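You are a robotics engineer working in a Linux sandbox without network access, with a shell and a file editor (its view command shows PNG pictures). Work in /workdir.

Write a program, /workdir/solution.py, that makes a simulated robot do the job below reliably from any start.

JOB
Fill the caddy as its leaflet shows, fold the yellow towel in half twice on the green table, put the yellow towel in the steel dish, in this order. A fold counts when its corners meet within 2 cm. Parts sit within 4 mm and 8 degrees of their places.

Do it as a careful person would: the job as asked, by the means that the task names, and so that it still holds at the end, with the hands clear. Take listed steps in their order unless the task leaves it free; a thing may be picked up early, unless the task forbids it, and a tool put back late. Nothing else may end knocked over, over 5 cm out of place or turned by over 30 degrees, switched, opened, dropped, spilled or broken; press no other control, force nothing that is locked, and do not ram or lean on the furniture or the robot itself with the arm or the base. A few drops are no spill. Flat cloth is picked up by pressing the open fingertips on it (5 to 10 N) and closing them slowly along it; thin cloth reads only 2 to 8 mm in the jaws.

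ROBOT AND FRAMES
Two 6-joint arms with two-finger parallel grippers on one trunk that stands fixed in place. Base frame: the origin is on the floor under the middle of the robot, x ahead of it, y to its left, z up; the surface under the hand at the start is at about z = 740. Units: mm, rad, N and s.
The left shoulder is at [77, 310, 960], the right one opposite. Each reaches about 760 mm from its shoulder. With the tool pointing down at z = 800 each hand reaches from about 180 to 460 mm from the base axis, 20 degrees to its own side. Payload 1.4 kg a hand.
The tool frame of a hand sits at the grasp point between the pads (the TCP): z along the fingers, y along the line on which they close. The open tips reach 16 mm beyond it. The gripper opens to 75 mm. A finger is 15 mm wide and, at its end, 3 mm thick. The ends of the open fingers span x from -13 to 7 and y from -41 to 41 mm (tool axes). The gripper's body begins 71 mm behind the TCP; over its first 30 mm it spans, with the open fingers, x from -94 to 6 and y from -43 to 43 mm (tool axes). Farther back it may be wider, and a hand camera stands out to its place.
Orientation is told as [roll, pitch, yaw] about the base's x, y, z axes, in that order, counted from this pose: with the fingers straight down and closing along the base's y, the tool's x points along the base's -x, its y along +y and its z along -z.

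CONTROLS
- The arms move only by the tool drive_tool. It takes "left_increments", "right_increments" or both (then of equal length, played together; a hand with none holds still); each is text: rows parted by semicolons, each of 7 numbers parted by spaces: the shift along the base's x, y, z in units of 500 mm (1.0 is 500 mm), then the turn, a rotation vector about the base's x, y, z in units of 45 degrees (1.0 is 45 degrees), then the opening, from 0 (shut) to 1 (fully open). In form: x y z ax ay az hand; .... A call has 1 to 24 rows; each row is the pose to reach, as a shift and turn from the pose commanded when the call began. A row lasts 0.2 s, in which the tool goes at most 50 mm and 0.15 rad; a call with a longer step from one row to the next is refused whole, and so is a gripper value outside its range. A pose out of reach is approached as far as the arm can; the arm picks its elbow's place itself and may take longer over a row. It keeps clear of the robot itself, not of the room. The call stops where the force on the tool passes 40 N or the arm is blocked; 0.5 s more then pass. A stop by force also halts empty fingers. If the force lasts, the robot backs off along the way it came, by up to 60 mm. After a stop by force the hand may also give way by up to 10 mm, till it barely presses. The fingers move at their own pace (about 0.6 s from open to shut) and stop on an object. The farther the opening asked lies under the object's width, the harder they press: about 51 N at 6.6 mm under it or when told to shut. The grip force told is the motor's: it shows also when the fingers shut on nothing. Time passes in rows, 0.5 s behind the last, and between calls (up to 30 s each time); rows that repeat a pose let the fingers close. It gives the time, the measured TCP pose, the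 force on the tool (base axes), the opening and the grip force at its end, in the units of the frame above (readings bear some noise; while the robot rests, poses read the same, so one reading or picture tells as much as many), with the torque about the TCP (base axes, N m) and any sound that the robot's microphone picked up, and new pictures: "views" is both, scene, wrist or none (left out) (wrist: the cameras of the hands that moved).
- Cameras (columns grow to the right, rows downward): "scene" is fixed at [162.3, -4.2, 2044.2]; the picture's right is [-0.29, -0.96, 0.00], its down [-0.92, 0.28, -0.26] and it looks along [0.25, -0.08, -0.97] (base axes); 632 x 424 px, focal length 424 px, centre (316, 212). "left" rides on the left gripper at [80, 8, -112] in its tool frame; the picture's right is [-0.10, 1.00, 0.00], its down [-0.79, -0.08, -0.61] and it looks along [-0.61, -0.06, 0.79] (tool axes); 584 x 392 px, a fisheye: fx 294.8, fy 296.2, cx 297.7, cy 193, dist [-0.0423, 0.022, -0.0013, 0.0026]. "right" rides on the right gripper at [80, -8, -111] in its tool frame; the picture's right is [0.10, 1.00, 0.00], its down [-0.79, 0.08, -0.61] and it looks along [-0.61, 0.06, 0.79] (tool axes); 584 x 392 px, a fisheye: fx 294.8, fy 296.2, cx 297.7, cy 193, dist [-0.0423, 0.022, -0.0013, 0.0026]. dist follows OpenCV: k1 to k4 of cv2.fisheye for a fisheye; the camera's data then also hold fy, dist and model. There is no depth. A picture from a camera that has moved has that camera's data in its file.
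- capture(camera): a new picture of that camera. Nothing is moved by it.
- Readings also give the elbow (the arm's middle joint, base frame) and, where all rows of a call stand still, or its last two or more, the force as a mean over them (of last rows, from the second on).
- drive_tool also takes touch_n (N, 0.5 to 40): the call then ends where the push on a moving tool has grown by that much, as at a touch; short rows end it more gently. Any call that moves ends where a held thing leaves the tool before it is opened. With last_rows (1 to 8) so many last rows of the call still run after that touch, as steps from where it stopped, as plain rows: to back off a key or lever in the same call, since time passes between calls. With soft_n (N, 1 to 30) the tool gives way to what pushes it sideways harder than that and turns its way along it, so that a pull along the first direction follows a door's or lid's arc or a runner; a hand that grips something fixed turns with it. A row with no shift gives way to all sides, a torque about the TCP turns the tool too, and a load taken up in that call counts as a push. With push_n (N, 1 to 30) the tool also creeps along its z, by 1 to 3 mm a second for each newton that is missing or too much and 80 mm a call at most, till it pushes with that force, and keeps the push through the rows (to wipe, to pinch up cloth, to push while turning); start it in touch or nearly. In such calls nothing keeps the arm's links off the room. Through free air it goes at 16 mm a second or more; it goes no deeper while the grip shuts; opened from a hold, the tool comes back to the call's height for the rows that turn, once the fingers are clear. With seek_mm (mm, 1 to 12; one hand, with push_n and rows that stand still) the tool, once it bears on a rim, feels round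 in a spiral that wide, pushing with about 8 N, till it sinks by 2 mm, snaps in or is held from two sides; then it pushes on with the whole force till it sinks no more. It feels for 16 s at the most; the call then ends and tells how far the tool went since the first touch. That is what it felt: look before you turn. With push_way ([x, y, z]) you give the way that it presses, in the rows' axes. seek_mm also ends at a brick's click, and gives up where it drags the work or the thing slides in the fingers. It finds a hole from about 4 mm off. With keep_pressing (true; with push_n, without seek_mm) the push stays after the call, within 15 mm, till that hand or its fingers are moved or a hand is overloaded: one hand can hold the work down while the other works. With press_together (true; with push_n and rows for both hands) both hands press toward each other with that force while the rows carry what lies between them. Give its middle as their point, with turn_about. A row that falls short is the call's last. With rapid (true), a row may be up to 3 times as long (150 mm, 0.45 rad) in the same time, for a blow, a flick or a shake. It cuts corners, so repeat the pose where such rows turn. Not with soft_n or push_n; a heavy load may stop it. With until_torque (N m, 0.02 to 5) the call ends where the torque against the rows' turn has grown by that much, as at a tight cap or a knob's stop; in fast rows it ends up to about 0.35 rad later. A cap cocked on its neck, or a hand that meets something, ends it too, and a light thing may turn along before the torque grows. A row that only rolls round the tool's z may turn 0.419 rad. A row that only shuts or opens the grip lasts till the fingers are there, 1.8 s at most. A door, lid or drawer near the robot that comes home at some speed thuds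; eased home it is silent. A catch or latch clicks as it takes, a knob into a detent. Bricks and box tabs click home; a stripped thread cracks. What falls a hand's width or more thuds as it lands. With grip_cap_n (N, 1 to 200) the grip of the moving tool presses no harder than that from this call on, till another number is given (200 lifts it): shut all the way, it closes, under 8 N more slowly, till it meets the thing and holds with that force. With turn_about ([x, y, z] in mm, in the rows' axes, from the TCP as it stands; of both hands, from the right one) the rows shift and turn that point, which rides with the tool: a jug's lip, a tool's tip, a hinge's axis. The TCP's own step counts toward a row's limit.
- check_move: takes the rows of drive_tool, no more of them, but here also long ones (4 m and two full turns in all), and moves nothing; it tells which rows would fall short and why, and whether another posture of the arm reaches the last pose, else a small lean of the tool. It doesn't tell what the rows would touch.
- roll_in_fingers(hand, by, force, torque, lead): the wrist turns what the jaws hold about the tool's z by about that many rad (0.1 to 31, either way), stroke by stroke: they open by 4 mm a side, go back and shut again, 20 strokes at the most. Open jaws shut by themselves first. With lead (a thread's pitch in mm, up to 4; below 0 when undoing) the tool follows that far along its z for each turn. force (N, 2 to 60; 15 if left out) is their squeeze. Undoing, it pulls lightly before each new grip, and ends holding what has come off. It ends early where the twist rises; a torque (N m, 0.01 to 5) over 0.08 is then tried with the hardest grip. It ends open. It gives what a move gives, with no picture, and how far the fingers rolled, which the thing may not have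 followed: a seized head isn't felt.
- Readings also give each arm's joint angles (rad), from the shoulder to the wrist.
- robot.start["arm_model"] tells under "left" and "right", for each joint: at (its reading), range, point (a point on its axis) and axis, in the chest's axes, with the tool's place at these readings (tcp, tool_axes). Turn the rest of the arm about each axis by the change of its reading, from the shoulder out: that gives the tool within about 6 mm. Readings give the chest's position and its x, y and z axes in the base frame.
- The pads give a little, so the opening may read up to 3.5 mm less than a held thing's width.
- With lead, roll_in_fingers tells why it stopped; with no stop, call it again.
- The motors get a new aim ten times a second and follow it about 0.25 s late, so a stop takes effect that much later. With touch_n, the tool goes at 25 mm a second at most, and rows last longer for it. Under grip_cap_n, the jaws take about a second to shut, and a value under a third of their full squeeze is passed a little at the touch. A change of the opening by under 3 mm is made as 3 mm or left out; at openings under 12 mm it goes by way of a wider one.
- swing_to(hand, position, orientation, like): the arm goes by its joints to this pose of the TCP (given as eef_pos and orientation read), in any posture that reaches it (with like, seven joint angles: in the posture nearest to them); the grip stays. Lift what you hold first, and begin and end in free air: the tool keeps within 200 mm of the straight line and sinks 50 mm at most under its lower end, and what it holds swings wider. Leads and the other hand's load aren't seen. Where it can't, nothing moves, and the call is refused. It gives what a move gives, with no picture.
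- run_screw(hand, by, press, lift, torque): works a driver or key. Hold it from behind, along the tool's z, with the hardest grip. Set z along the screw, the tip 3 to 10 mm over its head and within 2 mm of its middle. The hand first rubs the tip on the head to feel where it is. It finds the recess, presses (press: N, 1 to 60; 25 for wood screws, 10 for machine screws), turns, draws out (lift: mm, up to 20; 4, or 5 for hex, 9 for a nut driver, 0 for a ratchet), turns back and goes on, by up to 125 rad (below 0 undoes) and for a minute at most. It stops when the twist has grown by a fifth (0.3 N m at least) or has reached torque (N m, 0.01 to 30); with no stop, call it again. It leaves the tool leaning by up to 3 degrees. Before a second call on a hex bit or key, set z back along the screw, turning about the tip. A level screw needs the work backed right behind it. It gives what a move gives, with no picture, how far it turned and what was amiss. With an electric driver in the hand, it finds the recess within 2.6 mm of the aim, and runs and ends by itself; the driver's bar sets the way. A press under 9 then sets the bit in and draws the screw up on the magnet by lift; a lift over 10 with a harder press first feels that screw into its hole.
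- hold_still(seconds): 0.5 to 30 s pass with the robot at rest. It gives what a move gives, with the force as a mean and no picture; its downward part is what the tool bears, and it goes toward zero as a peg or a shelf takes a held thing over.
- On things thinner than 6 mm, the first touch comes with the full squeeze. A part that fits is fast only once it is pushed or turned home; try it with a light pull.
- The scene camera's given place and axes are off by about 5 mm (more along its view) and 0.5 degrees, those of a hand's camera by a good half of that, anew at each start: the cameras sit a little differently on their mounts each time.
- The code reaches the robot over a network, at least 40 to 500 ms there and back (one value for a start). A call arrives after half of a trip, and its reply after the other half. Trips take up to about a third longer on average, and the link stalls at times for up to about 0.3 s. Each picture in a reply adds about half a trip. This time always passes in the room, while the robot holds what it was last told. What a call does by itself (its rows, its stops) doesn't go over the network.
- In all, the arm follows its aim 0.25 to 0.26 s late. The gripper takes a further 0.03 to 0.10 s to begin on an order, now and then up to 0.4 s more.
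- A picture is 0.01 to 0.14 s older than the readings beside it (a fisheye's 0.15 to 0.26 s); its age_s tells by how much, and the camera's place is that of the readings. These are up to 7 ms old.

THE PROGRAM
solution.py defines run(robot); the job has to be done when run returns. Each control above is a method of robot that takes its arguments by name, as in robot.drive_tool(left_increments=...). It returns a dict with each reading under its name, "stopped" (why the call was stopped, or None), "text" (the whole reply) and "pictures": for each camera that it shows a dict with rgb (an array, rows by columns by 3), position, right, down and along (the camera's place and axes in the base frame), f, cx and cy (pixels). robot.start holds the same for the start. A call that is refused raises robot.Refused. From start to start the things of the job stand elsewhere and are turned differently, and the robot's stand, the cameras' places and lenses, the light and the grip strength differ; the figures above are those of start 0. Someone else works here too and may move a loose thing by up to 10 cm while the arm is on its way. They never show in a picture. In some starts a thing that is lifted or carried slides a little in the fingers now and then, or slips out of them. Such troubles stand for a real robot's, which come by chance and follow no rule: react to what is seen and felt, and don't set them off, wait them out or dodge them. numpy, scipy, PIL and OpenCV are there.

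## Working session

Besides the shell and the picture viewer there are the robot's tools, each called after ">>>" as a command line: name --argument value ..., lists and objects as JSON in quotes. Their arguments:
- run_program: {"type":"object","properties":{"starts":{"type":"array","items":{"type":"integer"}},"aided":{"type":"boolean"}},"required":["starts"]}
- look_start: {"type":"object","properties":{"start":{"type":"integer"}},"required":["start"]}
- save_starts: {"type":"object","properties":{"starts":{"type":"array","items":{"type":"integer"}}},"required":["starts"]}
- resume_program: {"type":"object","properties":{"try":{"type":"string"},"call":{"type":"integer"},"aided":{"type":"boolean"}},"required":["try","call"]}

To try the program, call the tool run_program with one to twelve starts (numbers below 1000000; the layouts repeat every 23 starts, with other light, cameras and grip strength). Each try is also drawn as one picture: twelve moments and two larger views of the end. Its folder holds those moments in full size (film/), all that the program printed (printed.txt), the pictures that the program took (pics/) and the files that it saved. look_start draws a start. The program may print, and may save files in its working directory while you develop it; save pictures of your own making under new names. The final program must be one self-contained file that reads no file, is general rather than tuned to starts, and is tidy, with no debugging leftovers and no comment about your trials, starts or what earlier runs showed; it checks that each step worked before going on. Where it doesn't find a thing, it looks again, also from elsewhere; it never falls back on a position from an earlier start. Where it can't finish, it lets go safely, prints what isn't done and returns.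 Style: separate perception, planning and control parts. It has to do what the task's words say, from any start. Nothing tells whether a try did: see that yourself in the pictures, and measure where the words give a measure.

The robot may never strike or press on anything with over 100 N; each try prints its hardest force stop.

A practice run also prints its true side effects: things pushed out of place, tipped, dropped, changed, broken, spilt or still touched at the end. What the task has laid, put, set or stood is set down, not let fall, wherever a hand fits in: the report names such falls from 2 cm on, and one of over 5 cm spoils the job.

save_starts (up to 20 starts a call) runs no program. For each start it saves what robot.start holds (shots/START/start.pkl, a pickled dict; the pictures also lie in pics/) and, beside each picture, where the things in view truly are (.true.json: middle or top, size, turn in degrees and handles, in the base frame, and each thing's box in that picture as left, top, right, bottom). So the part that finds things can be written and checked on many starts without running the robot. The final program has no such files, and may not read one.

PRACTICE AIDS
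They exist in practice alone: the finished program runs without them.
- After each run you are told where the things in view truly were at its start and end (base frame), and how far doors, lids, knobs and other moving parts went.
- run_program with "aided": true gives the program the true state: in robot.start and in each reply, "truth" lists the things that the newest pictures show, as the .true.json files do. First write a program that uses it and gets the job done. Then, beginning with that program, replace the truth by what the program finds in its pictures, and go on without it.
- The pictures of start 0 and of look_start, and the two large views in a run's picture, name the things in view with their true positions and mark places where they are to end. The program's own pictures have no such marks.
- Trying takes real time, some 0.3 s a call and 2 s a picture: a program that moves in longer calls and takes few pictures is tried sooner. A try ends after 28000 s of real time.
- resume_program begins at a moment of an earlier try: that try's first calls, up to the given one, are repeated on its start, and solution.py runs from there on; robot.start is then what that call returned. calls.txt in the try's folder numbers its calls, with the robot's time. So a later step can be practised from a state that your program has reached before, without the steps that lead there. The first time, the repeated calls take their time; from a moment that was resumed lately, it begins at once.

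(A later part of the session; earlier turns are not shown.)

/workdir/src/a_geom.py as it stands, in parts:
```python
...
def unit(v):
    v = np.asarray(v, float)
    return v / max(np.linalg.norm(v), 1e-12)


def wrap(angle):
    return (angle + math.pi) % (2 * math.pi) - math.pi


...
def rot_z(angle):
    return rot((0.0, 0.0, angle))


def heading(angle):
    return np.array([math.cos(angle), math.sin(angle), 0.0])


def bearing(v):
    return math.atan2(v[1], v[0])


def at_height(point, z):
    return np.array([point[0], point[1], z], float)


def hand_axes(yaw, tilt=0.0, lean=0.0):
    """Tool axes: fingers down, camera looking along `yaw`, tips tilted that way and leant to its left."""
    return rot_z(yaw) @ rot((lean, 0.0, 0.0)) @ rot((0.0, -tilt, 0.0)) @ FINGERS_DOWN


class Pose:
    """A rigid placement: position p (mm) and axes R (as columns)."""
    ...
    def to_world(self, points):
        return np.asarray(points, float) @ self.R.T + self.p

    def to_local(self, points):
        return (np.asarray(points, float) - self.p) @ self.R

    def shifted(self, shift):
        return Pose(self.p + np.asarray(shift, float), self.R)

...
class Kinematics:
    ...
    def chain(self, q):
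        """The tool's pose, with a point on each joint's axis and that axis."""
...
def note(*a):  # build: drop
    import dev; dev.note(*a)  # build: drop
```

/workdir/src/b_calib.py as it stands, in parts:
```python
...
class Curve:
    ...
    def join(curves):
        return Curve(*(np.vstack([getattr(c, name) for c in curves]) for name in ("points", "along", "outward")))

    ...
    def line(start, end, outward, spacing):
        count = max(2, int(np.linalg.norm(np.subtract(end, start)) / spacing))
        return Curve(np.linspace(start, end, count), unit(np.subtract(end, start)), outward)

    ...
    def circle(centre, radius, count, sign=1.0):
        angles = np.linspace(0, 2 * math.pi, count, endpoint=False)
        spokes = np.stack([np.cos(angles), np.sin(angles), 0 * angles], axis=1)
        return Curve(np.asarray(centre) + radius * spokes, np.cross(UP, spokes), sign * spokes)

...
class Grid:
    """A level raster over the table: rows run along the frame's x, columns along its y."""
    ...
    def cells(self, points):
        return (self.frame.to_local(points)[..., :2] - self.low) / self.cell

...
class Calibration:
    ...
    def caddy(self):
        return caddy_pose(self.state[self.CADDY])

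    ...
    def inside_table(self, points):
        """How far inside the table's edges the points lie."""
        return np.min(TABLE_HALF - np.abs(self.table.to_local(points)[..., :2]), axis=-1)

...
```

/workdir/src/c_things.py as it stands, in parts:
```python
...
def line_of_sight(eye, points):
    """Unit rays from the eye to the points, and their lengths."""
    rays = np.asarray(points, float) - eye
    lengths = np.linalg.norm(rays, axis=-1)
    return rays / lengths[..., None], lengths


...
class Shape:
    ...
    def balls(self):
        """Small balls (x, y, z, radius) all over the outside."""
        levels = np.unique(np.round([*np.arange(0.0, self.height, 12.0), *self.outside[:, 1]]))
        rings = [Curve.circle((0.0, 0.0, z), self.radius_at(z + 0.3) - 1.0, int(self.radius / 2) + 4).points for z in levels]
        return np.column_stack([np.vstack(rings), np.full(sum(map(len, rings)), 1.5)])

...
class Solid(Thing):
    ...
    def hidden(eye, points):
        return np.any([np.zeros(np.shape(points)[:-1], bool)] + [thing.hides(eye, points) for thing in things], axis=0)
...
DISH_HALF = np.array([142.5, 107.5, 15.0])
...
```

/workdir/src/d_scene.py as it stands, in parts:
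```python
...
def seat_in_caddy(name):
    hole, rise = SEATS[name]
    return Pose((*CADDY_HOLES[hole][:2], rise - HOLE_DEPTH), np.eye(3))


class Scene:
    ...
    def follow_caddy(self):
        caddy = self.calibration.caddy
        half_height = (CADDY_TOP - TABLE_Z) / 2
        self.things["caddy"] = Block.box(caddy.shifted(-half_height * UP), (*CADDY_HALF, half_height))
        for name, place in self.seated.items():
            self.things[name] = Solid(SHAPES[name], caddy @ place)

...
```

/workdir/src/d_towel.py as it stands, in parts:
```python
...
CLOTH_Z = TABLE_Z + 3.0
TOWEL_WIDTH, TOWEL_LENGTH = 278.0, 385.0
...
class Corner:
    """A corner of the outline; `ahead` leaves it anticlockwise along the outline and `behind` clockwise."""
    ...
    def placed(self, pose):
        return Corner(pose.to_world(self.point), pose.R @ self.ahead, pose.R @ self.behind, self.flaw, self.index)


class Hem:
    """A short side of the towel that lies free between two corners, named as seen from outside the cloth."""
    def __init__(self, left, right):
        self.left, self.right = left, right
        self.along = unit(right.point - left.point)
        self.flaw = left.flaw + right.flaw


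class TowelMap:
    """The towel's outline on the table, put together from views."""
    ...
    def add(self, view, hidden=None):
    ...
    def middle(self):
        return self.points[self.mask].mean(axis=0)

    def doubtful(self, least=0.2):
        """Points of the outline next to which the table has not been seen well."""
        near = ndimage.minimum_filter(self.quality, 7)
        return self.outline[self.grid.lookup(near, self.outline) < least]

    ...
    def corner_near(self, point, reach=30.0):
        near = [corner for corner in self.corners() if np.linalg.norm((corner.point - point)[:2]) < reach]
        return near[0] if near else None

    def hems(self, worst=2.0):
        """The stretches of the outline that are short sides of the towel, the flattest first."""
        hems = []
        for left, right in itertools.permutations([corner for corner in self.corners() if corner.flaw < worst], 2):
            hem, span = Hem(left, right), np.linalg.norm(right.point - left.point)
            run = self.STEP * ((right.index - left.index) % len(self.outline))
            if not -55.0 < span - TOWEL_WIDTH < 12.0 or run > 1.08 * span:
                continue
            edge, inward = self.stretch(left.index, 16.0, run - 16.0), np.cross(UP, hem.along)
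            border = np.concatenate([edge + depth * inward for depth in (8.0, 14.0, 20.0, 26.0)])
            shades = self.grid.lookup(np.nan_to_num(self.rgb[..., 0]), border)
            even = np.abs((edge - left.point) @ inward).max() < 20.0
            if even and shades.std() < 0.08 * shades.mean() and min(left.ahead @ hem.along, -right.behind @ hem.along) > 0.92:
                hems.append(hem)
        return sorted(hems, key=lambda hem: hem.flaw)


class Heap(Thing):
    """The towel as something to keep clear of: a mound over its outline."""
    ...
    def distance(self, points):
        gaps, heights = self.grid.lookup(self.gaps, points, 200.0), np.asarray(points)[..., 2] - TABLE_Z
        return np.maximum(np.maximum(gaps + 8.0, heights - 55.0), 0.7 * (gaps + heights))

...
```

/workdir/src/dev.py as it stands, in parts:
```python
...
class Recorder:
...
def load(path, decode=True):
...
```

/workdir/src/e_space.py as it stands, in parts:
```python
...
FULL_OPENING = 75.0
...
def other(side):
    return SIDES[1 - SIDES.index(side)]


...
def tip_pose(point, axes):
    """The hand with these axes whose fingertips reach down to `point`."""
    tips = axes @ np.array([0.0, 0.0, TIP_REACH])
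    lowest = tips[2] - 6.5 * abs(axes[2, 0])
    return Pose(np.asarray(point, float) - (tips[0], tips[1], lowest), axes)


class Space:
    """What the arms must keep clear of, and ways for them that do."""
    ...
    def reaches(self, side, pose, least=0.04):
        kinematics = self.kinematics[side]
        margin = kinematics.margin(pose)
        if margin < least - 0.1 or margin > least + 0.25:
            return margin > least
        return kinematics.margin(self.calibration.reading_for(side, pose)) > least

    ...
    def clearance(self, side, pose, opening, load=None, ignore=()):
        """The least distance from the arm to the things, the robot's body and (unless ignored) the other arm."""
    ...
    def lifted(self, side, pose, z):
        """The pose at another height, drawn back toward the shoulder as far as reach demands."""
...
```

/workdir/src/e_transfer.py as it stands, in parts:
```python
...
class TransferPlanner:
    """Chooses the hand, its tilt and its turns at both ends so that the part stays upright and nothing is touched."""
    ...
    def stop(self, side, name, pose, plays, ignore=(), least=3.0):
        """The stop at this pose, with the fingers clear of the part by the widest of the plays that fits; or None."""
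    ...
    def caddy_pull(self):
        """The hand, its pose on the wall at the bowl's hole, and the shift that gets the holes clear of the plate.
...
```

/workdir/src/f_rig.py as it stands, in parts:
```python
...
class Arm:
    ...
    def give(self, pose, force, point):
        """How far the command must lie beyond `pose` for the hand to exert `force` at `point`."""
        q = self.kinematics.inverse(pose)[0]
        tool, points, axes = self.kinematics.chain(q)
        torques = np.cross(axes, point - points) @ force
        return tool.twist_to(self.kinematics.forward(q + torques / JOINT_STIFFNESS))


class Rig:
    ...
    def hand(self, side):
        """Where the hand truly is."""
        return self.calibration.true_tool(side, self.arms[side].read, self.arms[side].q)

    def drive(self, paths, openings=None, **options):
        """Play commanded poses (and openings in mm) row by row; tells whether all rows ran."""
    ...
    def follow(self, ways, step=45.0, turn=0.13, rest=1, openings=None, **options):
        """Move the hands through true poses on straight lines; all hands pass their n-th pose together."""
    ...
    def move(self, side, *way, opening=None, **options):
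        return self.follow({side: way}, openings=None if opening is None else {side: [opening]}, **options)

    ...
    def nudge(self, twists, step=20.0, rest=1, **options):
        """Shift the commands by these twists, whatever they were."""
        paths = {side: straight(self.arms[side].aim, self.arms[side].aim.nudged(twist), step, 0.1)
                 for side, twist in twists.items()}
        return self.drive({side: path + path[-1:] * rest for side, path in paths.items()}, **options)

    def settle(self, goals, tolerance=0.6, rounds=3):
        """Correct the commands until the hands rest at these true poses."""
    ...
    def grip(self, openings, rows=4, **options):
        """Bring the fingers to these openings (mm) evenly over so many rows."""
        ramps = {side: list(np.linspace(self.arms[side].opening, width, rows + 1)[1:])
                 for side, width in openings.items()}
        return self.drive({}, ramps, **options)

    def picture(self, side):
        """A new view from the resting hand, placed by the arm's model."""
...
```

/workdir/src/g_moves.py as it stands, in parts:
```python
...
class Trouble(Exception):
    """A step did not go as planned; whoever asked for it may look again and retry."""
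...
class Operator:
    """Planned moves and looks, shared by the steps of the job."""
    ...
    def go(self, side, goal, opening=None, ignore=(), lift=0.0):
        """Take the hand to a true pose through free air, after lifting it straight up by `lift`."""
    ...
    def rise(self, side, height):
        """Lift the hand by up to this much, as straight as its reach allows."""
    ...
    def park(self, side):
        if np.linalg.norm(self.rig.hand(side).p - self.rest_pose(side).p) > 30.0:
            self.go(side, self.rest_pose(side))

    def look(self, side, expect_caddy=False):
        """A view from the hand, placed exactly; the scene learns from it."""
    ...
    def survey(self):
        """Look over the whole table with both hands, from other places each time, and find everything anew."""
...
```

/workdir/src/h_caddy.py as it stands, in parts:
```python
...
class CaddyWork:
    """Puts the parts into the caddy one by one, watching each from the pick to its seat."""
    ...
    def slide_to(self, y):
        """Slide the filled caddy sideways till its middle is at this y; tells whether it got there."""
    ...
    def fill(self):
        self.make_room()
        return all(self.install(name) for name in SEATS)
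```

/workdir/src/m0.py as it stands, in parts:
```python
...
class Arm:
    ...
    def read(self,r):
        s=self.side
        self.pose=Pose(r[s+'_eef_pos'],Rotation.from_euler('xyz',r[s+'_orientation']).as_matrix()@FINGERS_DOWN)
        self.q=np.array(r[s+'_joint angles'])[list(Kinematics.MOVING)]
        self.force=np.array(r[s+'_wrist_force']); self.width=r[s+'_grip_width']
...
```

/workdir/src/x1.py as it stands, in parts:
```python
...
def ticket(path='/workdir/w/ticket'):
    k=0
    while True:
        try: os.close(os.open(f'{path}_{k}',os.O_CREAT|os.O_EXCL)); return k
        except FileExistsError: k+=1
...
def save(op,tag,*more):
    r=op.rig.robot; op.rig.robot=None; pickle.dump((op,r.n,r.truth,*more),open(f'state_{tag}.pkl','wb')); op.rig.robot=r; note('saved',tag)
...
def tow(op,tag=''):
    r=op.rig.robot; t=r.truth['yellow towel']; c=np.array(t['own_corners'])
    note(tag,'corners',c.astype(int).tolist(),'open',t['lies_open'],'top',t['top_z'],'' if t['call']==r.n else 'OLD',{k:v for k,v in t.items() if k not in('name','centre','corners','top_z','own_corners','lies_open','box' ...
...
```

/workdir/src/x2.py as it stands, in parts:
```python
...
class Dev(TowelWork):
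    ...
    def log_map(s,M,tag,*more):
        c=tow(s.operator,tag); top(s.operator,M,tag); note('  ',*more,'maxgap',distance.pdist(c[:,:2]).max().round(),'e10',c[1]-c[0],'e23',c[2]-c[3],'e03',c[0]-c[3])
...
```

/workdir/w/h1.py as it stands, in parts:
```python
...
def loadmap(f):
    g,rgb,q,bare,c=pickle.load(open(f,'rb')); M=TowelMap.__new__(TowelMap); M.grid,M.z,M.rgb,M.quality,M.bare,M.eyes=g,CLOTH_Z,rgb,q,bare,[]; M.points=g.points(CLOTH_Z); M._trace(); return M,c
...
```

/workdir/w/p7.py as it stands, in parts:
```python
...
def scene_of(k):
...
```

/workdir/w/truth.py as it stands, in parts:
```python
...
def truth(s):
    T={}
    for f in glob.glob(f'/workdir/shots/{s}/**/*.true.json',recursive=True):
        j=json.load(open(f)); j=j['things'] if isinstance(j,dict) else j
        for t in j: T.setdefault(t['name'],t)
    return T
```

```bash
cd /workdir && cp src/e_cloth.py w/e_cloth_old.py && cp src/i_towel.py w/i_towel_old.py && cat > src/e_cloth.py <<'EOF'
from e_transfer import *  # build: drop

# ======================================================================================
# Planning: pinching, dragging and folding cloth
# ======================================================================================
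PINCH_OPENING = 40.0
EDGE_INSET, END_INSET = 16.0, 5.0
SIGHT_HEIGHT = 90.0
OUTWARD = {"left": 1.0, "right": -1.0}
# Holding a hem, the hands face each other; the right one leans back to make room.
HEM_TILTS = {"left": 0.0, "right": 0.3}


def tilt_of(pose):
    """The angle between the pose's z axis and the vertical."""
    return math.acos(min(1.0, abs(pose.R[2, 2])))


class Pinch:
    """Two fingertips that stand on the cloth at a corner and close across its hem "ahead" or "behind".

    The hand looks along that hem (sense 1) or back (sense -1), with its tips tilted that way by `tilt` at least.
    """

    def __init__(self, side, corner, hem, sense=1.0, tilt=0.0, opening=PINCH_OPENING):
        self.side, self.corner, self.hem, self.sense, self.tilt, self.opening = side, corner, hem, sense, tilt, opening
        along, beside = (corner.ahead, corner.behind) if hem == "ahead" else (corner.behind, corner.ahead)
        self.inward, self.yaw = unit(beside - (beside @ along) * along), bearing(sense * along)
        self.depth = opening + END_INSET
        self.inset = EDGE_INSET + self.depth * np.clip((beside @ along) / max(beside @ self.inward, 0.1), 0.0, 0.5)
        self.point = corner.point + self.inset * along + (self.depth - opening / 2) * self.inward
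        self.point[2] = CLOTH_Z - 2.0

    def anew(self, corner, opening):
        return Pinch(self.side, corner, self.hem, self.sense, self.tilt, opening)


class Drag:
    """A corner's way over the table, as the poses of the hand that has pinched it."""

    def __init__(self, pinch, way, cost):
        self.pinch, self.way, self.cost = pinch, way, cost


class ClothPlanner:
    """Chooses where the towel is folded, and the hands' poses on it."""

    def __init__(self, space):
        self.space, self.scene = space, space.scene

    def site(self):
        """The middle of the folded towel's near side, and the least y of the caddy's middle that leaves room for it."""
        table, dish = self.scene.calibration.table.p, self.scene.things["dish"].pose
        dish_edge = dish.p[1] + np.abs(dish.R[1, :2]) @ DISH_HALF[:2]
        room = TOWEL_WIDTH / 2 + 75.0 + CADDY_HALF[0]
        farthest = table[1] + TABLE_HALF[1] - CADDY_HALF[0] - 30.0
        y = max(min(-70.0, farthest - room), dish_edge + TOWEL_WIDTH / 2 + 35.0)
        return Pose((max(300.0, table[0] - TABLE_HALF[0] + 70.0), y, CLOTH_Z), np.eye(3)), min(y + room, farthest)

    def hand_at(self, side, point, yaw, tilt=0.0, rise=0.0, lean=False, most=0.85):
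        """The hand with its fingertips at the point, tilted as much more as it takes to reach there and `rise` higher.

        Without `lean` it tilts about the line on which the fingers close, so that both tips stay level.
        None if `most` is not enough.
        """
        azimuth = self.space.kinematics[side].azimuth(point)
        for more in np.arange(0.0, most + 0.01, 0.05):
            axes = (rot(-more * heading(azimuth + math.pi / 2)) @ hand_axes(yaw, tilt) if lean
                    else hand_axes(yaw, tilt + more * np.sign(math.cos(yaw - azimuth))))
            pose = tip_pose(point, axes)
            if self.space.reaches(side, pose, 0.1) and self.space.reaches(side, pose.shifted(rise * UP), 0.06):
                return pose
        return None

    def free(self, side, pose, opening=PINCH_OPENING):
        return self.space.clearance(side, pose, opening, ignore=("towel", "arm")) > 6.0

    def pinch_hand(self, pinch):
        """The hand's pose for the pinch, or None."""
        pose = self.hand_at(pinch.side, pinch.point, pinch.yaw, pinch.tilt, 45.0, most=0.65 - pinch.tilt)
        return pose if pose is not None and self.free(pinch.side, pose, pinch.opening) else None

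    def drag(self, side, corner, end, inward, slack=(0.0, 0.3, -0.3, 0.6, -0.6, 0.9, -0.9)):
        """The best drag that leaves the corner at `end` with the cloth about toward `inward`; or None."""
        drags = []
        for hem, sense in itertools.product(("ahead", "behind"), (1.0, -1.0)):
            pinch = Pinch(side, corner, hem, sense)
            first = self.pinch_hand(pinch)
            for turn in slack if first is not None else ():
                whole = wrap(bearing(inward) + turn - bearing(corner.inward))
                shift = end + rot_z(whole) @ (pinch.point + pinch.opening / 2 * pinch.inward - corner.point) - pinch.point
                count = 2 + int(np.linalg.norm(shift) / 70.0)
                way = [self.hand_at(side, at_height(pinch.point + k / count * shift, CLOTH_Z + 18.0 * (k < count)),
                                    pinch.yaw + k / count * whole, rise=45.0, lean=True, most=0.7)
                       for k in range(1, count + 1)]
                if all(pose is not None and self.free(side, pose) for pose in way):
                    cost = abs(turn) + 2.0 * tilt_of(first) + tilt_of(way[-1]) + 3.0 * abs(way[-1].R[2, 1])
                    drags.append(Drag(pinch, way, cost))
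                    break
        return min(drags, key=lambda drag: drag.cost, default=None)

    def room(self, points):
        """The least distance of points on the table from its edges and from the things on it."""
        gaps = [thing.distance(points + 5.0 * UP) for name, thing in self.scene.things.items() if name != "towel"]
        return float(np.min([*gaps, self.scene.calibration.inside_table(points)]))

    def stretch(self, corner):
        """The best drag that draws the corner out of the heap, so that the hem behind it straightens; or None."""
        anchor = corner.point + 165.0 * corner.behind
        choices = []
        for turn, length in itertools.product(np.arange(-0.9, 1.21, 0.15), (130.0, 160.0, 190.0, 220.0)):
            end = corner.point - length * (rot_z(turn) @ corner.behind)
            span, back = np.linalg.norm(end - anchor), unit(anchor - end)
            room = self.room(np.linspace(end, end + min(span, TOWEL_WIDTH) * back, 12))
            reach = min(np.linalg.norm((end - kinematics.base)[:2]) for kinematics in self.space.kinematics.values())
            merit = min(span, 350.0) + 1.5 * min(room, 45.0) - 25.0 * abs(turn - 0.3) - 0.5 * max(reach - 580.0, 0.0)
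            if room > 5.0 and reach < 660.0:
                choices.append((merit, end, rot_z(-math.pi / 4) @ back))
        for side in SIDES[::-1]:
            for merit, end, inward in sorted(choices, key=lambda choice: -choice[0])[:12]:
                drag = self.drag(side, corner, end, inward)
                if drag is not None:
                    return drag
        return None

    def align(self, hem, site):
        """The best drag that brings the hem nearer to lying along the site's near side; or None."""
        goal = site.to_world((50.0, 120.0, 0.0))
        aims = [(hem.left, goal, heading(-0.5))]
        if np.linalg.norm(hem.left.point - goal) < 70.0:
            aims = [(hem.right, hem.left.point - (0.0, TOWEL_WIDTH + 10.0, 0.0), heading(0.7))]
        drags = (self.drag(side, *aim) for aim in aims for side in SIDES[::-1])
        return next(filter(None, drags), None)

    def hem_pinches(self, hem):
        """The pinches with which both hands take the hem, and the left hand's step that straightens it; or None."""
        pinches = [Pinch("left", hem.left, "ahead", tilt=HEM_TILTS["left"]),
                   Pinch("right", hem.right, "behind", tilt=HEM_TILTS["right"])]
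        left, right = map(self.pinch_hand, pinches)
        if hem.along[1] > -0.64 or left is None or right is None:
            return None
        step = -max(TOWEL_WIDTH - hem.span, 0.0) * hem.along
        left = left.shifted(step + 15.0 * UP)
        gap = self.space.gap(self.space.balls("left", left, 0.0), self.space.balls("right", right, PINCH_OPENING))
        return (*pinches, step) if gap > 20.0 and self.free("left", left) and self.space.reaches("left", left) else None

    def hem_hands(self, line, insets, ahead, height, lean=True):
        """The hands that hold the hem stretched, `ahead` of this line on the table and `height` above it; or None."""
        hands = {}
        for side in SIDES:
            point = line.to_world((ahead, OUTWARD[side] * (TOWEL_WIDTH / 2 - insets[side] - 1.5), height))
            yaw = bearing(-OUTWARD[side] * line.R[:, 1])
            hands[side] = self.hand_at(side, point, yaw, HEM_TILTS[side], 0.0 if lean else 45.0, lean, 1.1)
        return None if None in hands.values() else hands
EOF
python - <<'EOF'
import re
p='/workdir/src/d_towel.py'; s=open(p).read()
s=s.replace("""        self.along = unit(right.point - left.point)
        self.flaw""","""        self.span, self.along = np.linalg.norm(right.point - left.point), unit(right.point - left.point)
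        self.flaw""")
s=s.replace("""            hem, span = Hem(left, right), np.linalg.norm(right.point - left.point)
            run = self.STEP * ((right.index - left.index) % len(self.outline))
            if not -55.0 < span - TOWEL_WIDTH < 12.0 or run > 1.08 * span:""","""            hem, run = Hem(left, right), self.STEP * ((right.index - left.index) % len(self.outline))
            if not -55.0 < hem.span - TOWEL_WIDTH < 12.0 or run > 1.08 * hem.span:""")
open(p,'w').write(s)
EOF
cat > src/i_towel.py <<'EOF'
from h_caddy import *  # build: drop

# ======================================================================================
# Control: spreading and folding the towel
# ======================================================================================


class Hold:
    """Cloth in a hand: the opening that gathered it, and toward which finger (1 or -1 along y) its edge lies."""

    def __init__(self, opening, edge, pinch=None):
        self.opening, self.edge, self.pinch = opening, edge, pinch


class ClothHands:
    """The ways in which the hands take cloth and leave it."""

    def __init__(self, operator):
        self.operator, self.rig, self.scene, self.space = operator, operator.rig, operator.scene, operator.space
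        self.planner = ClothPlanner(self.space)
        self.holds = {}

    def map_towel(self, middle, size=150.0, side="right", cell=2.0):
        """Look at the towel from above till all of its outline is well seen."""
        self.operator.park(other(side))
        towel = TowelMap(middle, 225.0 * cell, cell)
        points = Grid(np.subtract(middle[:2], size), np.add(middle[:2], size), size).points(CLOTH_Z).reshape(-1, 3)
        for _ in range(4):
            towel.add(self.operator.view(side, points, (300.0, 360.0, 420.0), towel.eyes), self.scene.hidden("towel"))
            if not towel.area:
                raise Trouble("the towel is not where it was")
            points = towel.doubtful(0.12)[::3]
            if len(points) < 2:
                break
            points = points + 25.0 * line_of_sight(towel.middle, points)[0]
        self.scene.things["towel"] = Heap(towel)
        return towel

    def sight(self, side, point, reach=30.0):
        """The corner near the point as the hand's own camera shows it now, in the arm's terms; or None."""
        view = self.operator.look(side)
        patch = TowelMap(point, 130.0, 1.0)
        patch.add(view, self.scene.hidden("towel"))
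        seen = patch.corner_near(point, reach)
        return seen and seen.placed(view.slack)

    def press(self, poses, force):
        """Bring the fingertips down to these poses from just above, and press them on the cloth."""
        rig = self.rig
        above = {side: pose.shifted(8.0 * UP) for side, pose in poses.items()}
        rig.follow({side: [pose] for side, pose in above.items()}, step=25.0)
        rig.settle(above, 1.0, 2)
        rig.nudge({side: rig.arms[side].give(pose, -force * UP, pose.to_world(FINGER_TIP * UP)) - 8.0 * np.eye(6)[2]
                   for side, pose in poses.items()}, step=10.0, rest=2)

    def wipe(self, openings, still):
        """Bring the pressed fingers to these openings slowly; one (1 or -1 along y; 0 for neither) stays where it is."""
        arms = self.rig.arms
        changes = {side: opening - arms[side].width for side, opening in openings.items()}
        shares = np.linspace(0.0, 1.0, 2 + round(max(map(abs, changes.values())) / 7.0))[1:]
        shifts = {side: -still[side] * changes[side] / 2 * unit(at_height(self.rig.hand(side).R[:, 1], 0.0)) for side in openings}
        done = self.rig.drive({side: [arms[side].aim.shifted(share * shifts[side]) for share in shares] for side in openings},
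                              {side: list(arms[side].width + shares * changes[side]) for side in openings})
        if not done:
            self.rig.grip(openings, 2)
        return shifts

    def gather(self, side, pose, opening, force=6.0, still=0.0, lift=15.0):
        """Gather the cloth under the open fingertips and lift it a little; gives the thickness that they hold."""
        self.press({side: pose}, force)
        shift = self.wipe({side: 0.0}, {side: still})[side]
        self.rig.move(side, pose.shifted(shift + lift * UP), step=12.0)
        note('pinch', side, opening, force, 'tilt', tilt_of(pose) * 57, 'width', self.rig.arms[side].width)
        return self.rig.arms[side].width

    def take_corner(self, pinch):
        """Pinch the corner, with a wider opening each time that the fingers miss."""
        side = pinch.side
        for opening in (PINCH_OPENING, PINCH_OPENING + 10.0, PINCH_OPENING + 20.0):
            pose = self.planner.pinch_hand(pinch.anew(pinch.corner, opening))
            if pose is None:
                raise Trouble(f"the {side} hand cannot reach the towel's corner")
            self.operator.go(side, self.space.lifted(side, pose, pose.p[2] + SIGHT_HEIGHT), opening, ignore=("towel",))
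            seen = self.sight(side, pinch.corner.point, 40.0)
            note('sight', side, seen and (seen.point - pinch.corner.point, seen.flaw))
            pinch = pinch.anew(seen or pinch.corner, opening)
            pose = self.planner.pinch_hand(pinch)
            if pose is None:
                raise Trouble(f"the {side} hand cannot reach the towel's corner")
            if self.gather(side, pose, opening) > 1.0:
                self.holds[side] = Hold(opening, -np.sign(pose.R[:, 1] @ pinch.inward), pinch)
                return
            self.rig.grip({side: opening}, 2)
            self.operator.rise(side, 40.0)
        raise Trouble(f"the {side} hand does not get hold of the towel")

    def check_holds(self):
        if any(self.rig.arms[side].width < 1.0 for side in self.holds):
            raise Trouble("the towel has slipped out of the fingers")

    def leave(self, poses, force=2.5):
        """Set the held cloth down, and wipe what the fingers have gathered flat again toward its edge."""
        self.press(poses, force)
        holds = {side: self.holds.pop(side) for side in poses}
        shifts = self.wipe({side: min(hold.opening + 12.0, FULL_OPENING) for side, hold in holds.items()},
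                           {side: -hold.edge for side, hold in holds.items()})
        self.rig.follow({side: [pose.shifted(shifts[side] + rise * UP) for rise in (10.0, 45.0)]
                         for side, pose in poses.items()}, step=15.0)

    def drag(self, drag):
        side = drag.pinch.side
        self.operator.park(other(side))
        self.take_corner(drag.pinch)
        self.rig.move(side, *drag.way[:-1], drag.way[-1].shifted(12.0 * UP), step=28.0)
        self.check_holds()
        self.leave({side: drag.way[-1]}, 1.0)


class TowelWork(ClothHands):
    """Spreads the towel, folds it twice and lays it in the dish."""

    def free_hem(self, site):
        """Draw corners out of the heap till a short hem lies free where both hands reach it; gives their pinches."""
        for _ in range(12):
            towel = self.map_towel(self.scene.things["towel"].middle)
            hems = sorted(towel.hems(), key=lambda hem: hem.flaw + 2.0 * hem.along[1])
            self.log_map(towel, 'hems', [(hem.left.point[:2], hem.right.point[:2], round(hem.flaw, 1)) for hem in hems])
            pinches = next(filter(None, map(self.planner.hem_pinches, hems)), None)
            if pinches is not None:
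                return pinches
            drags = itertools.chain((self.planner.align(hem, site) for hem in hems),
                                    map(self.planner.stretch, towel.corners()[:4]))
            drag = next(filter(None, drags), None)
            if drag is None:
                raise Trouble("no corner of the towel can be taken")
            note('drag', drag.pinch.side, drag.pinch.corner.point, drag.pinch.corner.flaw, drag.way[-1].p)
            self.drag(drag)
        raise Trouble("no hem of the towel comes free")

    def hem_hands(self, line, ahead, height, lean=True):
        hands = self.planner.hem_hands(line, {side: self.holds[side].pinch.inset for side in SIDES}, ahead, height, lean)
        if hands is None:
            raise Trouble("the hands cannot carry the hem there")
        return hands

    def carry_hem(self, line, way, step=28.0, rest=1):
        """Carry the held hem through these places (ahead, height), counted from a line on the table."""
        stops = [self.hem_hands(line, *stop) for stop in way]
        if not self.rig.follow({side: [stop[side] for stop in stops] for side in SIDES}, step=step, rest=rest):
            note(self.rig.reply['text'][:300])
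            raise Trouble("the hands were stopped with the towel")
        self.check_holds()

    def lower_corners(self, line, reach):
        """The square corners near this line's ends, each as its own hand sees it."""
        found = {}
        for side in SIDES:
            seen = self.sight(side, line.to_world((0.0, OUTWARD[side] * TOWEL_WIDTH / 2, 0.0)), reach)
            note('lower', side, seen and (seen.point, seen.flaw, seen.inward * 10))
            if seen is not None and seen.flaw < 3.0 and seen.inward @ heading(-OUTWARD[side] * math.pi / 4) > 0.85:
                found[side] = seen.point
        return found

    def shake(self):
        beats = [(30.0, 0.0, 20.0), (-30.0, 0.0, -45.0)] * 4 + [(0.0, 0.0, 0.0)] * 6
        self.rig.drive({side: [self.rig.arms[side].aim.shifted(beat) for beat in beats] for side in SIDES}, rapid=True)

    def drape(self, site, drop):
        """Lay the hanging towel's lower half on the table and bring the held hem back; gives the lower corners."""
        self.carry_hem(site, [(-5.0, drop + 5.0), (45.0, drop - 25.0), (110.0, drop - 85.0), (235.0, drop - 215.0)], 25.0)
        self.log('apex')
        self.carry_hem(site, [(170.0, 120.0), (110.0, 95.0)], 22.0, 0)
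        corners = {}
        for shift in (0.0, -40.0):
            self.carry_hem(site, [(75.0 + shift, 55.0)], 22.0)
            corners.update(self.lower_corners(site.shifted((shift + 10.0, 0.0, 0.0)), 65.0))
            if len(corners) == 2:
                break
        self.log('near', False)
        if len(corners) == 2 and abs(np.linalg.norm(corners["left"] - corners["right"]) - TOWEL_WIDTH) < 10.0:
            return corners
        return None

    def first_fold(self, site, left, right, step):
        """Hang the towel by a hem, lay its lower half on the table and bring the hem back over the lower corners."""
        self.operator.park("right")
        self.take_corner(left)
        self.rig.move("left", self.rig.hand("left").shifted(step), step=15.0)
        self.take_corner(right)
        self.check_holds()
        depth = np.mean([self.holds[side].pinch.depth for side in SIDES])
        drop = TOWEL_LENGTH - depth
        self.carry_hem(site, [(50.0, 110.0)], rest=0)
        for attempt in range(3):
            self.carry_hem(site, [(20.0, 250.0), (-10.0, drop + 25.0)], 35.0, 3)
            if attempt:
                self.shake()
            self.log('hang')
            corners = self.drape(site, drop)
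            if corners is not None:
                break
        else:
            self.carry_hem(site, [(120.0, 250.0), (230.0, drop + 20.0), (230.0, 250.0), (60.0, 30.0)])
            self.leave(self.hem_hands(site, 45.0, 0.0, False), 1.0)
            return False
        self.carry_hem(line_between(corners), [(depth + 12.0, 35.0)], 15.0)
        corners.update(self.lower_corners(line_between(corners), 15.0))
        self.leave(self.hem_hands(line_between(corners), depth - 3.0, 2.0, False))
        self.log('left')
        return True


def line_between(corners):
    """The frame between the "left" and the "right" corner whose y axis runs from right to left."""
    return Pose((corners["left"] + corners["right"]) / 2, rot_z(bearing(corners["left"] - corners["right"]) - math.pi / 2))
EOF
cat > w/p10.py <<'EOF'
import sys; sys.path.insert(0,'/workdir/w'); sys.path.insert(0,'/workdir/src')
from p7 import *; from e_cloth import *
np.set_printoptions(precision=0,suppress=True)
for k in (0,2,3,5,12,14,16,17):
    sc,T=scene_of(k); sp=Space(sc); P=TransferPlanner(sp); C=ClothPlanner(sp); cal=sc.calibration
    pu=P.caddy_pull()
    if pu: cal.state[cal.CADDY][:2]+=pu[2][:2]
    for n in SEATS: sc.seated[n]=seat_in_caddy(n)
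    site,y=C.site()
    if y>cal.caddy.p[1]: cal.state[cal.CADDY][1]=y-12
    sc.follow_caddy(); out=[]
    for a,h,lean in [(50,110,1),(20,250,1),(-10,365,1),(45,315,1),(110,255,1),(235,125,1),(170,120,1),(110,95,1),(75,55,1),(35,55,1),(57,35,1),(42,2,0),(22,2,0),(230,360,1),(230,250,1)]:
        H=C.hem_hands(site,{s:16 for s in SIDES},a,h,lean)
        if H is None: out.append('NONE'); continue
        out.append('%d/%d g%d c%d'%(tilt_of(H['left'])*57,tilt_of(H['right'])*57,sp.gap(*(sp.balls(s,H[s],4) for s in SIDES)),min(sp.clearance(s,H[s],4,ignore=('towel','arm')) for s in SIDES)))
    print(k,site.p,' | '.join(out))
    out=[]
    for ang in (-50,-30,0,30,50):
      for span in (278,235):
        al=heading(math.radians(ang-90)); L=site.to_world((50,120,0)); inw=np.cross(UP,al)
        hem=Hem(Corner(L,al,inw,0,0),Corner(L+span*al,inw,-al,0,0)); out.append(f'{ang}:{"ok" if C.hem_pinches(hem) else "NO"+("d" if C.align(hem,site) else "!")}')
    print('   ',*out)
EOF
python w/p10.py
```

```text
0 [320. -70. 743.] 0/17 g74 c89 | 8/17 g82 c136 | 28/33 g122 c103 | 19/25 g102 c127 | 14/19 g89 c116 | 19/17 g89 c138 | 8/17 g79 c111 | 0/17 g74 c74 | 0/17 g74 c65 | 0/17 g74 c69 | 0/17 g74 c59 | 0/17 g74 c30 | 0/17 g74 c30 | 45/38 g115 c132 | 31/26 g102 c117
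    -50:NO! -50:NO! -30:ok -30:ok 0:ok 0:ok 30:ok 30:ok 50:NOd 50:NOd
2 [300. -70. 743.] 0/17 g74 c83 | 8/17 g82 c123 | 28/33 g125 c110 | 19/23 g102 c112 | 14/18 g88 c126 | 17/17 g85 c98 | 2/17 g76 c93 | 0/17 g74 c76 | 0/17 g74 c67 | 0/17 g74 c67 | 0/17 g74 c64 | 0/17 g74 c52 | 0/17 g74 c52 | 42/36 g114 c135 | 28/24 g100 c114
    -50:NO! -50:NO! -30:NOd -30:ok 0:ok 0:ok 30:ok 30:ok 50:NOd 50:ok
3 [ 300. -114.  743.] 0/17 g74 c89 | 11/17 g86 c128 | 28/36 g125 c104 | 22/24 g105 c119 | 17/18 g92 c116 | 19/17 g90 c63 | 8/17 g80 c107 | 0/17 g74 c82 | 0/17 g74 c73 | 0/17 g74 c73 | 0/17 g74 c60 | 0/17 g74 c48 | 0/17 g74 c35 | 45/34 g116 c127 | 31/23 g103 c117
    -50:NO! -50:NO! -30:NOd -30:ok 0:ok 0:ok 30:ok 30:ok 50:NO! 50:NOd
5 [300. -70. 743.] 0/17 g74 c81 | 8/17 g82 c123 | 28/33 g125 c110 | 19/25 g103 c112 | 14/18 g88 c126 | 17/17 g85 c103 | 2/17 g76 c98 | 0/17 g74 c74 | 0/17 g74 c73 | 0/17 g74 c71 | 0/17 g74 c59 | 0/17 g74 c34 | 0/17 g74 c40 | 42/36 g114 c135 | 28/24 g100 c114
    -50:NO! -50:NO! -30:NOd -30:ok 0:ok 0:ok 30:ok 30:ok 50:NOd 50:ok
12 [ 300. -114.  743.] 0/17 g74 c89 | 11/17 g86 c128 | 28/36 g125 c104 | 22/24 g105 c119 | 17/18 g92 c116 | 19/17 g90 c145 | 8/17 g80 c99 | 0/17 g74 c80 | 0/17 g74 c77 | 0/17 g74 c75 | 0/17 g74 c59 | 0/17 g74 c30 | 0/17 g74 c30 | 48/34 g118 c134 | 31/23 g103 c117
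    -50:NO! -50:NO! -30:NOd -30:ok 0:ok 0:ok 30:ok 30:ok 50:NOd 50:NOd
14 [300. -70. 743.] 0/17 g74 c89 | 8/17 g82 c123 | 28/33 g125 c110 | 19/25 g103 c112 | 14/18 g88 c126 | 17/17 g85 c67 | 2/17 g76 c111 | 0/17 g74 c87 | 0/17 g74 c83 | 0/17 g74 c77 | 0/17 g74 c80 | 0/17 g74 c54 | 0/17 g74 c54 | 42/36 g114 c135 | 28/24 g100 c114
    -50:NO! -50:NO! -30:NOd -30:ok 0:ok 0:ok 30:ok 30:ok 50:NO! 50:NOd
16 [320. -70. 743.] 0/17 g74 c99 | 8/17 g82 c136 | 28/33 g122 c103 | 19/25 g102 c126 | 14/19 g89 c116 | 19/17 g89 c121 | 8/17 g79 c117 | 0/17 g74 c98 | 0/17 g74 c84 | 0/17 g74 c74 | 0/17 g74 c73 | 0/17 g74 c59 | 0/17 g74 c49 | 45/38 g115 c132 | 31/26 g102 c117
    -50:NO! -50:NO! -30:ok -30:ok 0:ok 0:ok 30:ok 30:ok 50:NOd 50:NOd
17 [ 300. -114.  743.] 0/17 g74 c81 | 11/17 g86 c128 | 28/36 g125 c104 | 22/24 g105 c119 | 17/18 g92 c116 | 19/17 g90 c102 | 8/17 g80 c98 | 0/17 g74 c74 | 0/17 g74 c72 | 0/17 g74 c70 | 0/17 g74 c59 | 0/17 g74 c38 | 0/17 g74 c40 | 48/34 g118 c134 | 31/23 g103 c117
    -50:NO! -50:NO! -30:NOd -30:ok 0:ok 0:ok 30:ok 30:ok 50:NOd 50:NOd
```

```bash
cd /workdir && python - <<'EOF'
p='/workdir/src/e_cloth.py'; s=open(p).read()
a=s.index("    def align(self"); b=s.index("    def hem_pinches")
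s=s[:a]+'''    def align(self, hem, site):
        """The drag that should bring the hem nearest to where both hands can take it; or None."""
        places = {"left": site.to_world((50.0, 120.0, 0.0)), "right": site.to_world((50.0, -165.0, 0.0))}
        choices = []
        for end, (beyond, handicap) in itertools.product(SIDES, ((0.0, 0.0), (110.0, 100.0))):
            corner, goal = getattr(hem, end), places[end] + (beyond, 0.0, 0.0)
            trailing = getattr(hem, other(end)).point - goal
            trailing = goal + unit(trailing) * min(np.linalg.norm(trailing), TOWEL_WIDTH)
            miss = np.linalg.norm(trailing - places[other(end)]) + handicap + 100.0 * (end == "right")
            if np.linalg.norm(goal - corner.point) > 60.0:
                choices.append((miss, corner, goal, heading(-0.6 * OUTWARD[end])))
        drags = (self.drag(side, *choice[1:]) for choice in sorted(choices, key=lambda choice: choice[0])
                 for side in SIDES[::-1])
        return next(filter(None, drags), None)

'''+s[b:]
s=s.replace('"right": 0.3}','"right": 0.2}')
open(p,'w').write(s)
EOF
cat > w/h2.py <<'EOF'
import sys,glob; sys.path.insert(0,'/workdir/w'); sys.path.insert(0,'/workdir/src')
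from x2 import *; from h1 import loadmap
np.set_printoptions(precision=0,suppress=True)
for r in sorted(glob.glob(f'/workdir/runs/{sys.argv[1]}*')):
    if not os.path.exists(r+'/state_caddy.pkl'): continue
    op=pickle.load(open(r+'/state_caddy.pkl','rb'))[0]; C=ClothPlanner(op.space); site,_=C.site()
    for f in sorted(glob.glob(r+'/map_*.pkl'))[:4]:
        M=loadmap(f); M=M[0] if isinstance(M,tuple) else M; out=[]
        for hem in M.hems():
            if C.hem_pinches(hem): out.append('TAKE'); continue
            d=C.align(hem,site); out.append((hem.left.point[:2],hem.right.point[:2],d and (d.pinch.side[0],d.pinch.corner.point[:2],d.way[-1].p[:2])))
        if not out:
            d=next(filter(None,map(C.stretch,M.corners()[:4])),None); out=['stretch',d and (d.pinch.side[0],d.pinch.corner.point[:2],d.way[-1].p[:2],round(d.cost,1))]
        print(r[-7:],f[-7:-4],*out)
EOF
head -20 w/h1.py
cat > src/x2.py <<'EOF'
"""dev-only: towel experiments"""
from i_towel import *
from x1 import ticket,save,resume,tow
import dev,pickle,os
def top(op,M,tag):
    c=np.array(op.rig.robot.truth['yellow towel']['own_corners']); n=op.rig.robot.n
    im=np.nan_to_num(M.rgb).clip(0,255).astype(np.uint8)[::-1,::-1,::-1].copy(); px=lambda q:(int(M.grid.shape[1]-1-M.grid.cells(q)[1]),int(M.grid.shape[0]-1-M.grid.cells(q)[0]))
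    for i,q in enumerate(c): cv2.circle(im,px(q),1,(0,0,255),-1); cv2.putText(im,str(i),(px(q)[0]+(-12,4,4,-12)[i],px(q)[1]+(12,-3,12,-3)[i]),0,.35,(0,0,255),1)
    for q in M.corners()[:5]: cv2.putText(im,'%.1f'%q.flaw,(px(q.point-30*q.inward)[0]-10,px(q.point-30*q.inward)[1]+4),0,.4,(255,255,255),1)
    o=px(M.middle); o=np.clip(o,150,M.grid.shape[0]-150); cv2.imwrite(f'top_{n:03d}_{tag}.png',im[o[1]-150:o[1]+150,o[0]-150:o[0]+150]); pickle.dump((M.grid,M.rgb,M.quality,M.bare,c),open(f'map_{n:03d}.pkl','wb'))
class Dev(TowelWork):
    def log(s,tag,shoot=True):
        if shoot:
            for k in SIDES: s.rig.picture(k)
        c=tow(s.operator,tag); note('   hands',*[s.rig.hand(k).to_world(19*UP) for k in SIDES],'e10',c[1]-c[0],'e23',c[2]-c[3]); return c
    def log_map(s,M,tag,*more):
        c=tow(s.operator,tag); top(s.operator,M,tag); note('  ',*more,'maxgap',distance.pdist(c[:,:2]).max().round(),'e10',c[1]-c[0],'e23',c[2]-c[3],'e03',c[0]-c[3])
        if tag!='hems': print(tag,*more[1:],'e10',(c[1]-c[0]).round(),'e23',(c[2]-c[3]).round(),'max',distance.pdist(c[:,:2]).max().round(),'call',s.rig.robot.n)
    def rect(s,tag,size=110):
        s.operator.park('left'); mid=at_height(s.rig.robot.truth['yellow towel']['centre'],743); M=s.map_towel(mid,size,cell=1.5)
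        (cx,cy),(a,b),ang=cv2.minAreaRect(M.outline[:,:2].astype(np.float32)); ang=math.radians(ang)
        while ang>math.pi/4: ang-=math.pi/2; a,b=b,a
        while ang<-math.pi/4: ang+=math.pi/2; a,b=b,a
        F=Pose((cx,cy,CLOTH_Z),rot_z(ang)); s.log_map(M,tag,F.p,round(a),round(b),round(ang*57)); return F,a,b
    def grab(s,p,yaw,opening,force,still=0,tilt=0):
        P=s.planner.hand_at('right',p,yaw,tilt,45.); s.operator.go('right',P.shifted(70*UP),opening,ignore=('towel',)); v=s.operator.look('right'); P=v.slack@P
        w=s.gather('right',P,opening,force,still); s.holds['right']=Hold(opening,-still); return P,w,v.slack
    def watch(s,p):
        P=s.planner.hand_at('left',at_height(p,880),-math.pi/2+.3,lean=True)
        if P is None: return
        try: s.operator.go('left',Pose(P.p,hand_axes(-math.pi/2+.3,.75)),75.)
        except Trouble as e: note('nowatch',e)
    def shot(s,tag): s.rig.picture('left'); s.rig.picture('right'); c=tow(s.operator,tag); note('   tips',s.rig.hand('right').to_world(19*UP),s.rig.arms['right'].width)
    def slip_off(s,lower,opening):
        """open with the lower finger still"""
        a=s.rig.arms['right']; y=s.rig.hand('right').R[:,1]; sh=np.linspace(0,1,6)[1:]; d=opening-a.width
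        s.rig.drive({'right':[a.aim.shifted(-lower*k*d/2*y) for k in sh]},{'right':list(a.width+sh*d)})
    def fold2(s,V,F,a,b):
        rig=s.rig; yaw=bearing(F.R[:,0]); m=-a/2+(85 if V!=4 else 95); s.watch(F.to_world((0,b/2+200,0)))
        W=lambda y,h:F.to_world((m,y,h)); H=lambda y,h,lean=0,tilt=0:tip_pose(W(y,h),hand_axes(yaw,tilt,lean))
        def R(y,h): return s.planner.hand_at('right',W(y,h),yaw,lean=True)
        if V==1:
            op=52; dep=op+6; y0=b/2-dep; P,w,sl=s.grab(W(y0+op/2,2),yaw,op,11,-1); F=sl@F; y1=-b/2+dep; t=tilt_of(P)
            rig.move('right',H(y0-10,35,.1,t),H(y0-45,70,.3,t),H(-15,80,.55,t),step=18); s.shot('mid')
            rig.move('right',H(y1+25,55,.8,t),H(y1,22,.85,t),step=15); s.shot('low'); s.slip_off(-1,70); s.shot('open')
            h=rig.hand('right'); rig.move('right',h.shifted(-45*F.R[:,1]+3*UP),h.shifted(-80*F.R[:,1]+20*UP),h.shifted(-85*F.R[:,1]+70*UP),step=12)
        if V==3:
            op=56; dep=op+6; y0=-b/2+dep; P,w,sl=s.grab(W(y0-op/2,2),yaw,op,11,1); F=sl@F; drop=278-dep
            rig.move('right',R(y0+30,100),R(y0+10,200),R(-b/2-10,drop+35),step=25,rest=3); s.shot('hang'); y=-b/2
            rig.move('right',R(y-5,drop+5),R(y+35,drop-20),R(y+90,drop-65),R(y+175,drop-135),step=18); s.shot('apex')
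            rig.move('right',R(y+120,75),R(y+dep+15,45),step=15); s.shot('low'); c=np.array(rig.robot.truth['yellow towel']['own_corners']); e=min(F.to_local(c),key=lambda q:q[2]); note('lower',e,m)
            m=e[0]+85; s.leave({'right':s.planner.hand_at('right',W(e[1]+dep-4,10),yaw,0,45.)},6)
        if V==4:
            op=60; P,w,sl=s.grab(W(0,2),yaw,op,12); F=sl@F; t=tilt_of(P)
            rig.move('right',H(0,80,0,t),H(0,135,0,t),step=15,rest=3); s.shot('hang')
            rig.move('right',H(10,130,.45,t),H(-15,95,.7,t),H(-60,55,.85,t),H(-105,24,.85,t),step=14); s.shot('low'); s.slip_off(-1,45); s.shot('open')
            h=rig.hand('right'); rig.move('right',h.shifted(-45*F.R[:,1]+3*UP),h.shifted(-60*F.R[:,1]+60*UP),step=12)
        s.holds={}; s.shot('done')
    def carry(s,force,F,a,b):
        rig=s.rig; yaw=bearing(F.R[:,0]); s.watch(F.to_world((0,b/2+230,0)))
        P,w,sl=s.grab(F.to_world((-10,0,10)),yaw,75,force); rig.move('right',s.planner.hand_at('right',F.to_world((-10,0,130)),yaw,lean=True),step=15,rest=3); s.shot('lift')
        d=s.scene.things['dish'].pose.p-(10,0,0); rig.move('right',s.planner.hand_at('right',at_height(d,873),0,lean=True),step=25,rest=2)
        rig.move('right',s.planner.hand_at('right',at_height(d,790),0,0,45.),step=15); s.leave({'right':s.planner.hand_at('right',at_height(d,758),0,0,45.)},8); s.rect('dish',80)
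def main(robot,V,force):
    robot=dev.Recorder(robot); op=Operator(robot); op.survey(); work=CaddyWork(op); note('lost',op.scene.lost,'V',V,force)
    ok=work.fill(); print('filled',ok,robot.n,'V',V,force)
    if not ok: return
    T=Dev(op); site,y=T.planner.site(); home=op.calibration.caddy.p[1]
    if y>home: print('slid',work.slide_to(y))
    save(op,'caddy')
    try:
        for k in range(2):
            if T.first_fold(site,*T.free_hem(site)): break
        else: return print('no fold')
        F=T.rect('f1'); save(op,'f1',F); T.fold2(V,*F); F=T.rect('f2',80); save(op,'f2',F); T.carry(force,*F)
    except Trouble as e: print('TROUBLE',e,robot.n); note('TROUBLE',e)
EOF
python w/h2.py 018_
```

```text
import sys,glob,pickle; sys.path.insert(0,'/workdir/src')
from x2 import *
def loadmap(f):
    g,rgb,q,bare,c=pickle.load(open(f,'rb')); M=TowelMap.__new__(TowelMap); M.grid,M.z,M.rgb,M.quality,M.bare,M.eyes=g,CLOTH_Z,rgb,q,bare,[]; M.points=g.points(CLOTH_Z); M._trace(); return M,c
if __name__=='__main__':
  for run in sorted(glob.glob('/workdir/runs/018*')):
    if not os.path.exists(run+'/state_caddy.pkl'): continue
    op=pickle.load(open(run+'/state_caddy.pkl','rb'))[0]; T=TowelWork(op)
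    for f in sorted(glob.glob(run+'/map_*.pkl'))[:5]:
        M,c=loadmap(f)
        for l,r in itertools.permutations([k for k in M.corners() if k.flaw<3],2):
            h=Hem(l,r); span=np.linalg.norm(r.point-l.point); n=(r.index-l.index)%len(M.outline); run_=2.0*n
            ids=[int(np.argmin(np.linalg.norm(c[:,:2]-k.point[:2],axis=1))) if np.linalg.norm(c[:,:2]-k.point[:2],axis=1).min()<16 else -1 for k in (l,r)]
            true=sorted(ids) in ([1,2],[0,3])
            if not(200<span<300 and run_<1.3*span): continue
            pts=M.stretch(l.index,0,run_); dev_=np.abs(np.cross(pts-l.point,h.along)[:,2]).max()
            inw=np.cross(UP,h.along); sh=np.nan_to_num(M.rgb[...,0]); t=M.grid.lookup(sh,np.concatenate([pts[8:-8]+d*inw for d in (8,14,20,26)]))
            out=f'{run[-7:]} {f[-7:-4]} {"TRUE " if true else "false"} {ids} span {span:.0f} run {run_:.0f} dev {dev_:.0f} tone {t.std()/t.mean():.3f} flaws {l.flaw:.1f} {r.flaw:.1f} cos {min(l.ahead@h.along,-r.behind@h.along):.2f}'
            if true and h.along[1]<-.7:
                T.MODE='B'; hands=[T.planner.corner_hand(s,getattr(h,s),*T.grips()[s]) for s in SIDES]
_start0 150 stretch ('r', array([ 497., -354.]), array([ 678., -347.]), np.float64(1.4))
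_start0 171 (array([ 422., -378.]), array([ 694., -392.]), ('r', array([ 422., -378.]), array([399.,  10.])))
_start0 191 TAKE
_start0 239 (array([ 539., -196.]), array([521.,  89.]), ('r', array([ 539., -196.]), array([421.,  56.])))
_start1 142 stretch ('r', array([ 586., -381.]), array([ 636., -508.]), np.float64(1.8))
_start1 161 stretch ('r', array([ 696., -206.]), array([541., -96.]), np.float64(1.4))
_start1 183 TAKE
_start1 202 TAKE
start10 138 stretch ('r', array([ 479., -297.]), array([ 618., -334.]), np.float64(1.1))
start10 156 (array([ 389., -344.]), array([ 664., -371.]), ('r', array([ 389., -344.]), array([376.,  10.]))) (array([ 664., -371.]), array([ 572., -109.]), ('r', array([ 664., -371.]), array([347.,   2.])))
start10 177 TAKE
start10 196 TAKE
_start2 139 stretch ('r', array([ 556., -196.]), array([ 653., -293.]), np.float64(1.6))
_start2 159 stretch ('r', array([535.,  -2.]), array([567., 164.]), np.float64(3.7))
start21 168 stretch ('r', array([ 430., -305.]), array([ 588., -386.]), np.float64(0.8))
start21 186 (array([ 401., -325.]), array([ 614., -418.]), ('r', array([ 401., -325.]), array([376.,  10.])))
start21 204 (array([ 464., -366.]), array([ 702., -221.]), ('r', array([ 464., -366.]), array([397.,  56.])))
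start21 223 (array([ 517., -331.]), array([659., -91.]), ('r', array([ 517., -331.]), array([397.,  56.])))
_start4 173 stretch ('r', array([ 453., -332.]), array([ 613., -399.]), np.float64(1.3))
_start4 196 stretch ('r', array([266.,  40.]), array([ 293., -177.]), np.float64(0.0))
_start4 216 stretch ('r', array([ 245., -203.]), array([ 346., -363.]), np.float64(0.0))
_start4 235 stretch ('r', array([ 314., -385.]), array([ 506., -332.]), np.float64(0.0))
_start5 164 stretch ('r', array([ 474., -103.]), array([350.,  -8.]), np.float64(0.0))
_start5 183 (array([ 306., -264.]), array([ 562., -251.]), ('r', array([ 306., -264.]), array([375.,   9.])))
_start5 206 TAKE
_start5 246 (array([ 529., -204.]), array([537.,  84.]), ('r', array([ 529., -204.]), array([397.,  56.])))
_start7 179 stretch ('r', array([ 483., -361.]), array([ 603., -438.]), np.float64(1.1))
_start8 178 stretch ('r', array([ 410., -237.]), array([ 538., -315.]), np.float64(0.0))
_start8 197 stretch ('r', array([ 369., -206.]), array([ 265., -335.]), np.float64(0.0))
_start8 230 stretch ('r', array([ 505., -379.]), array([ 590., -209.]), np.float64(0.4))
_start8 249 (array([ 462., -375.]), array([ 649., -206.]), ('r', array([ 462., -375.]), array([397.,  55.])))
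_start9 155 stretch ('r', array([ 487., -356.]), array([ 631., -360.]), np.float64(1.0))
_start9 175 (array([ 419., -427.]), array([ 690., -387.]), ('r', array([ 419., -427.]), array([375.,   9.])))
_start9 197 TAKE
_start9 217 TAKE
```

```bash
cd /workdir && cat > solution.py <<'EOF'
import sys; sys.path.insert(0,'/workdir/src')
from x2 import *
def run(robot):
    k=ticket(); main(robot,(1,3,4)[k%3],(15,22,28,22)[k//3%4])
EOF
rm -f w/ticket_*; python -c "import solution"
```

```text
(no output)
```

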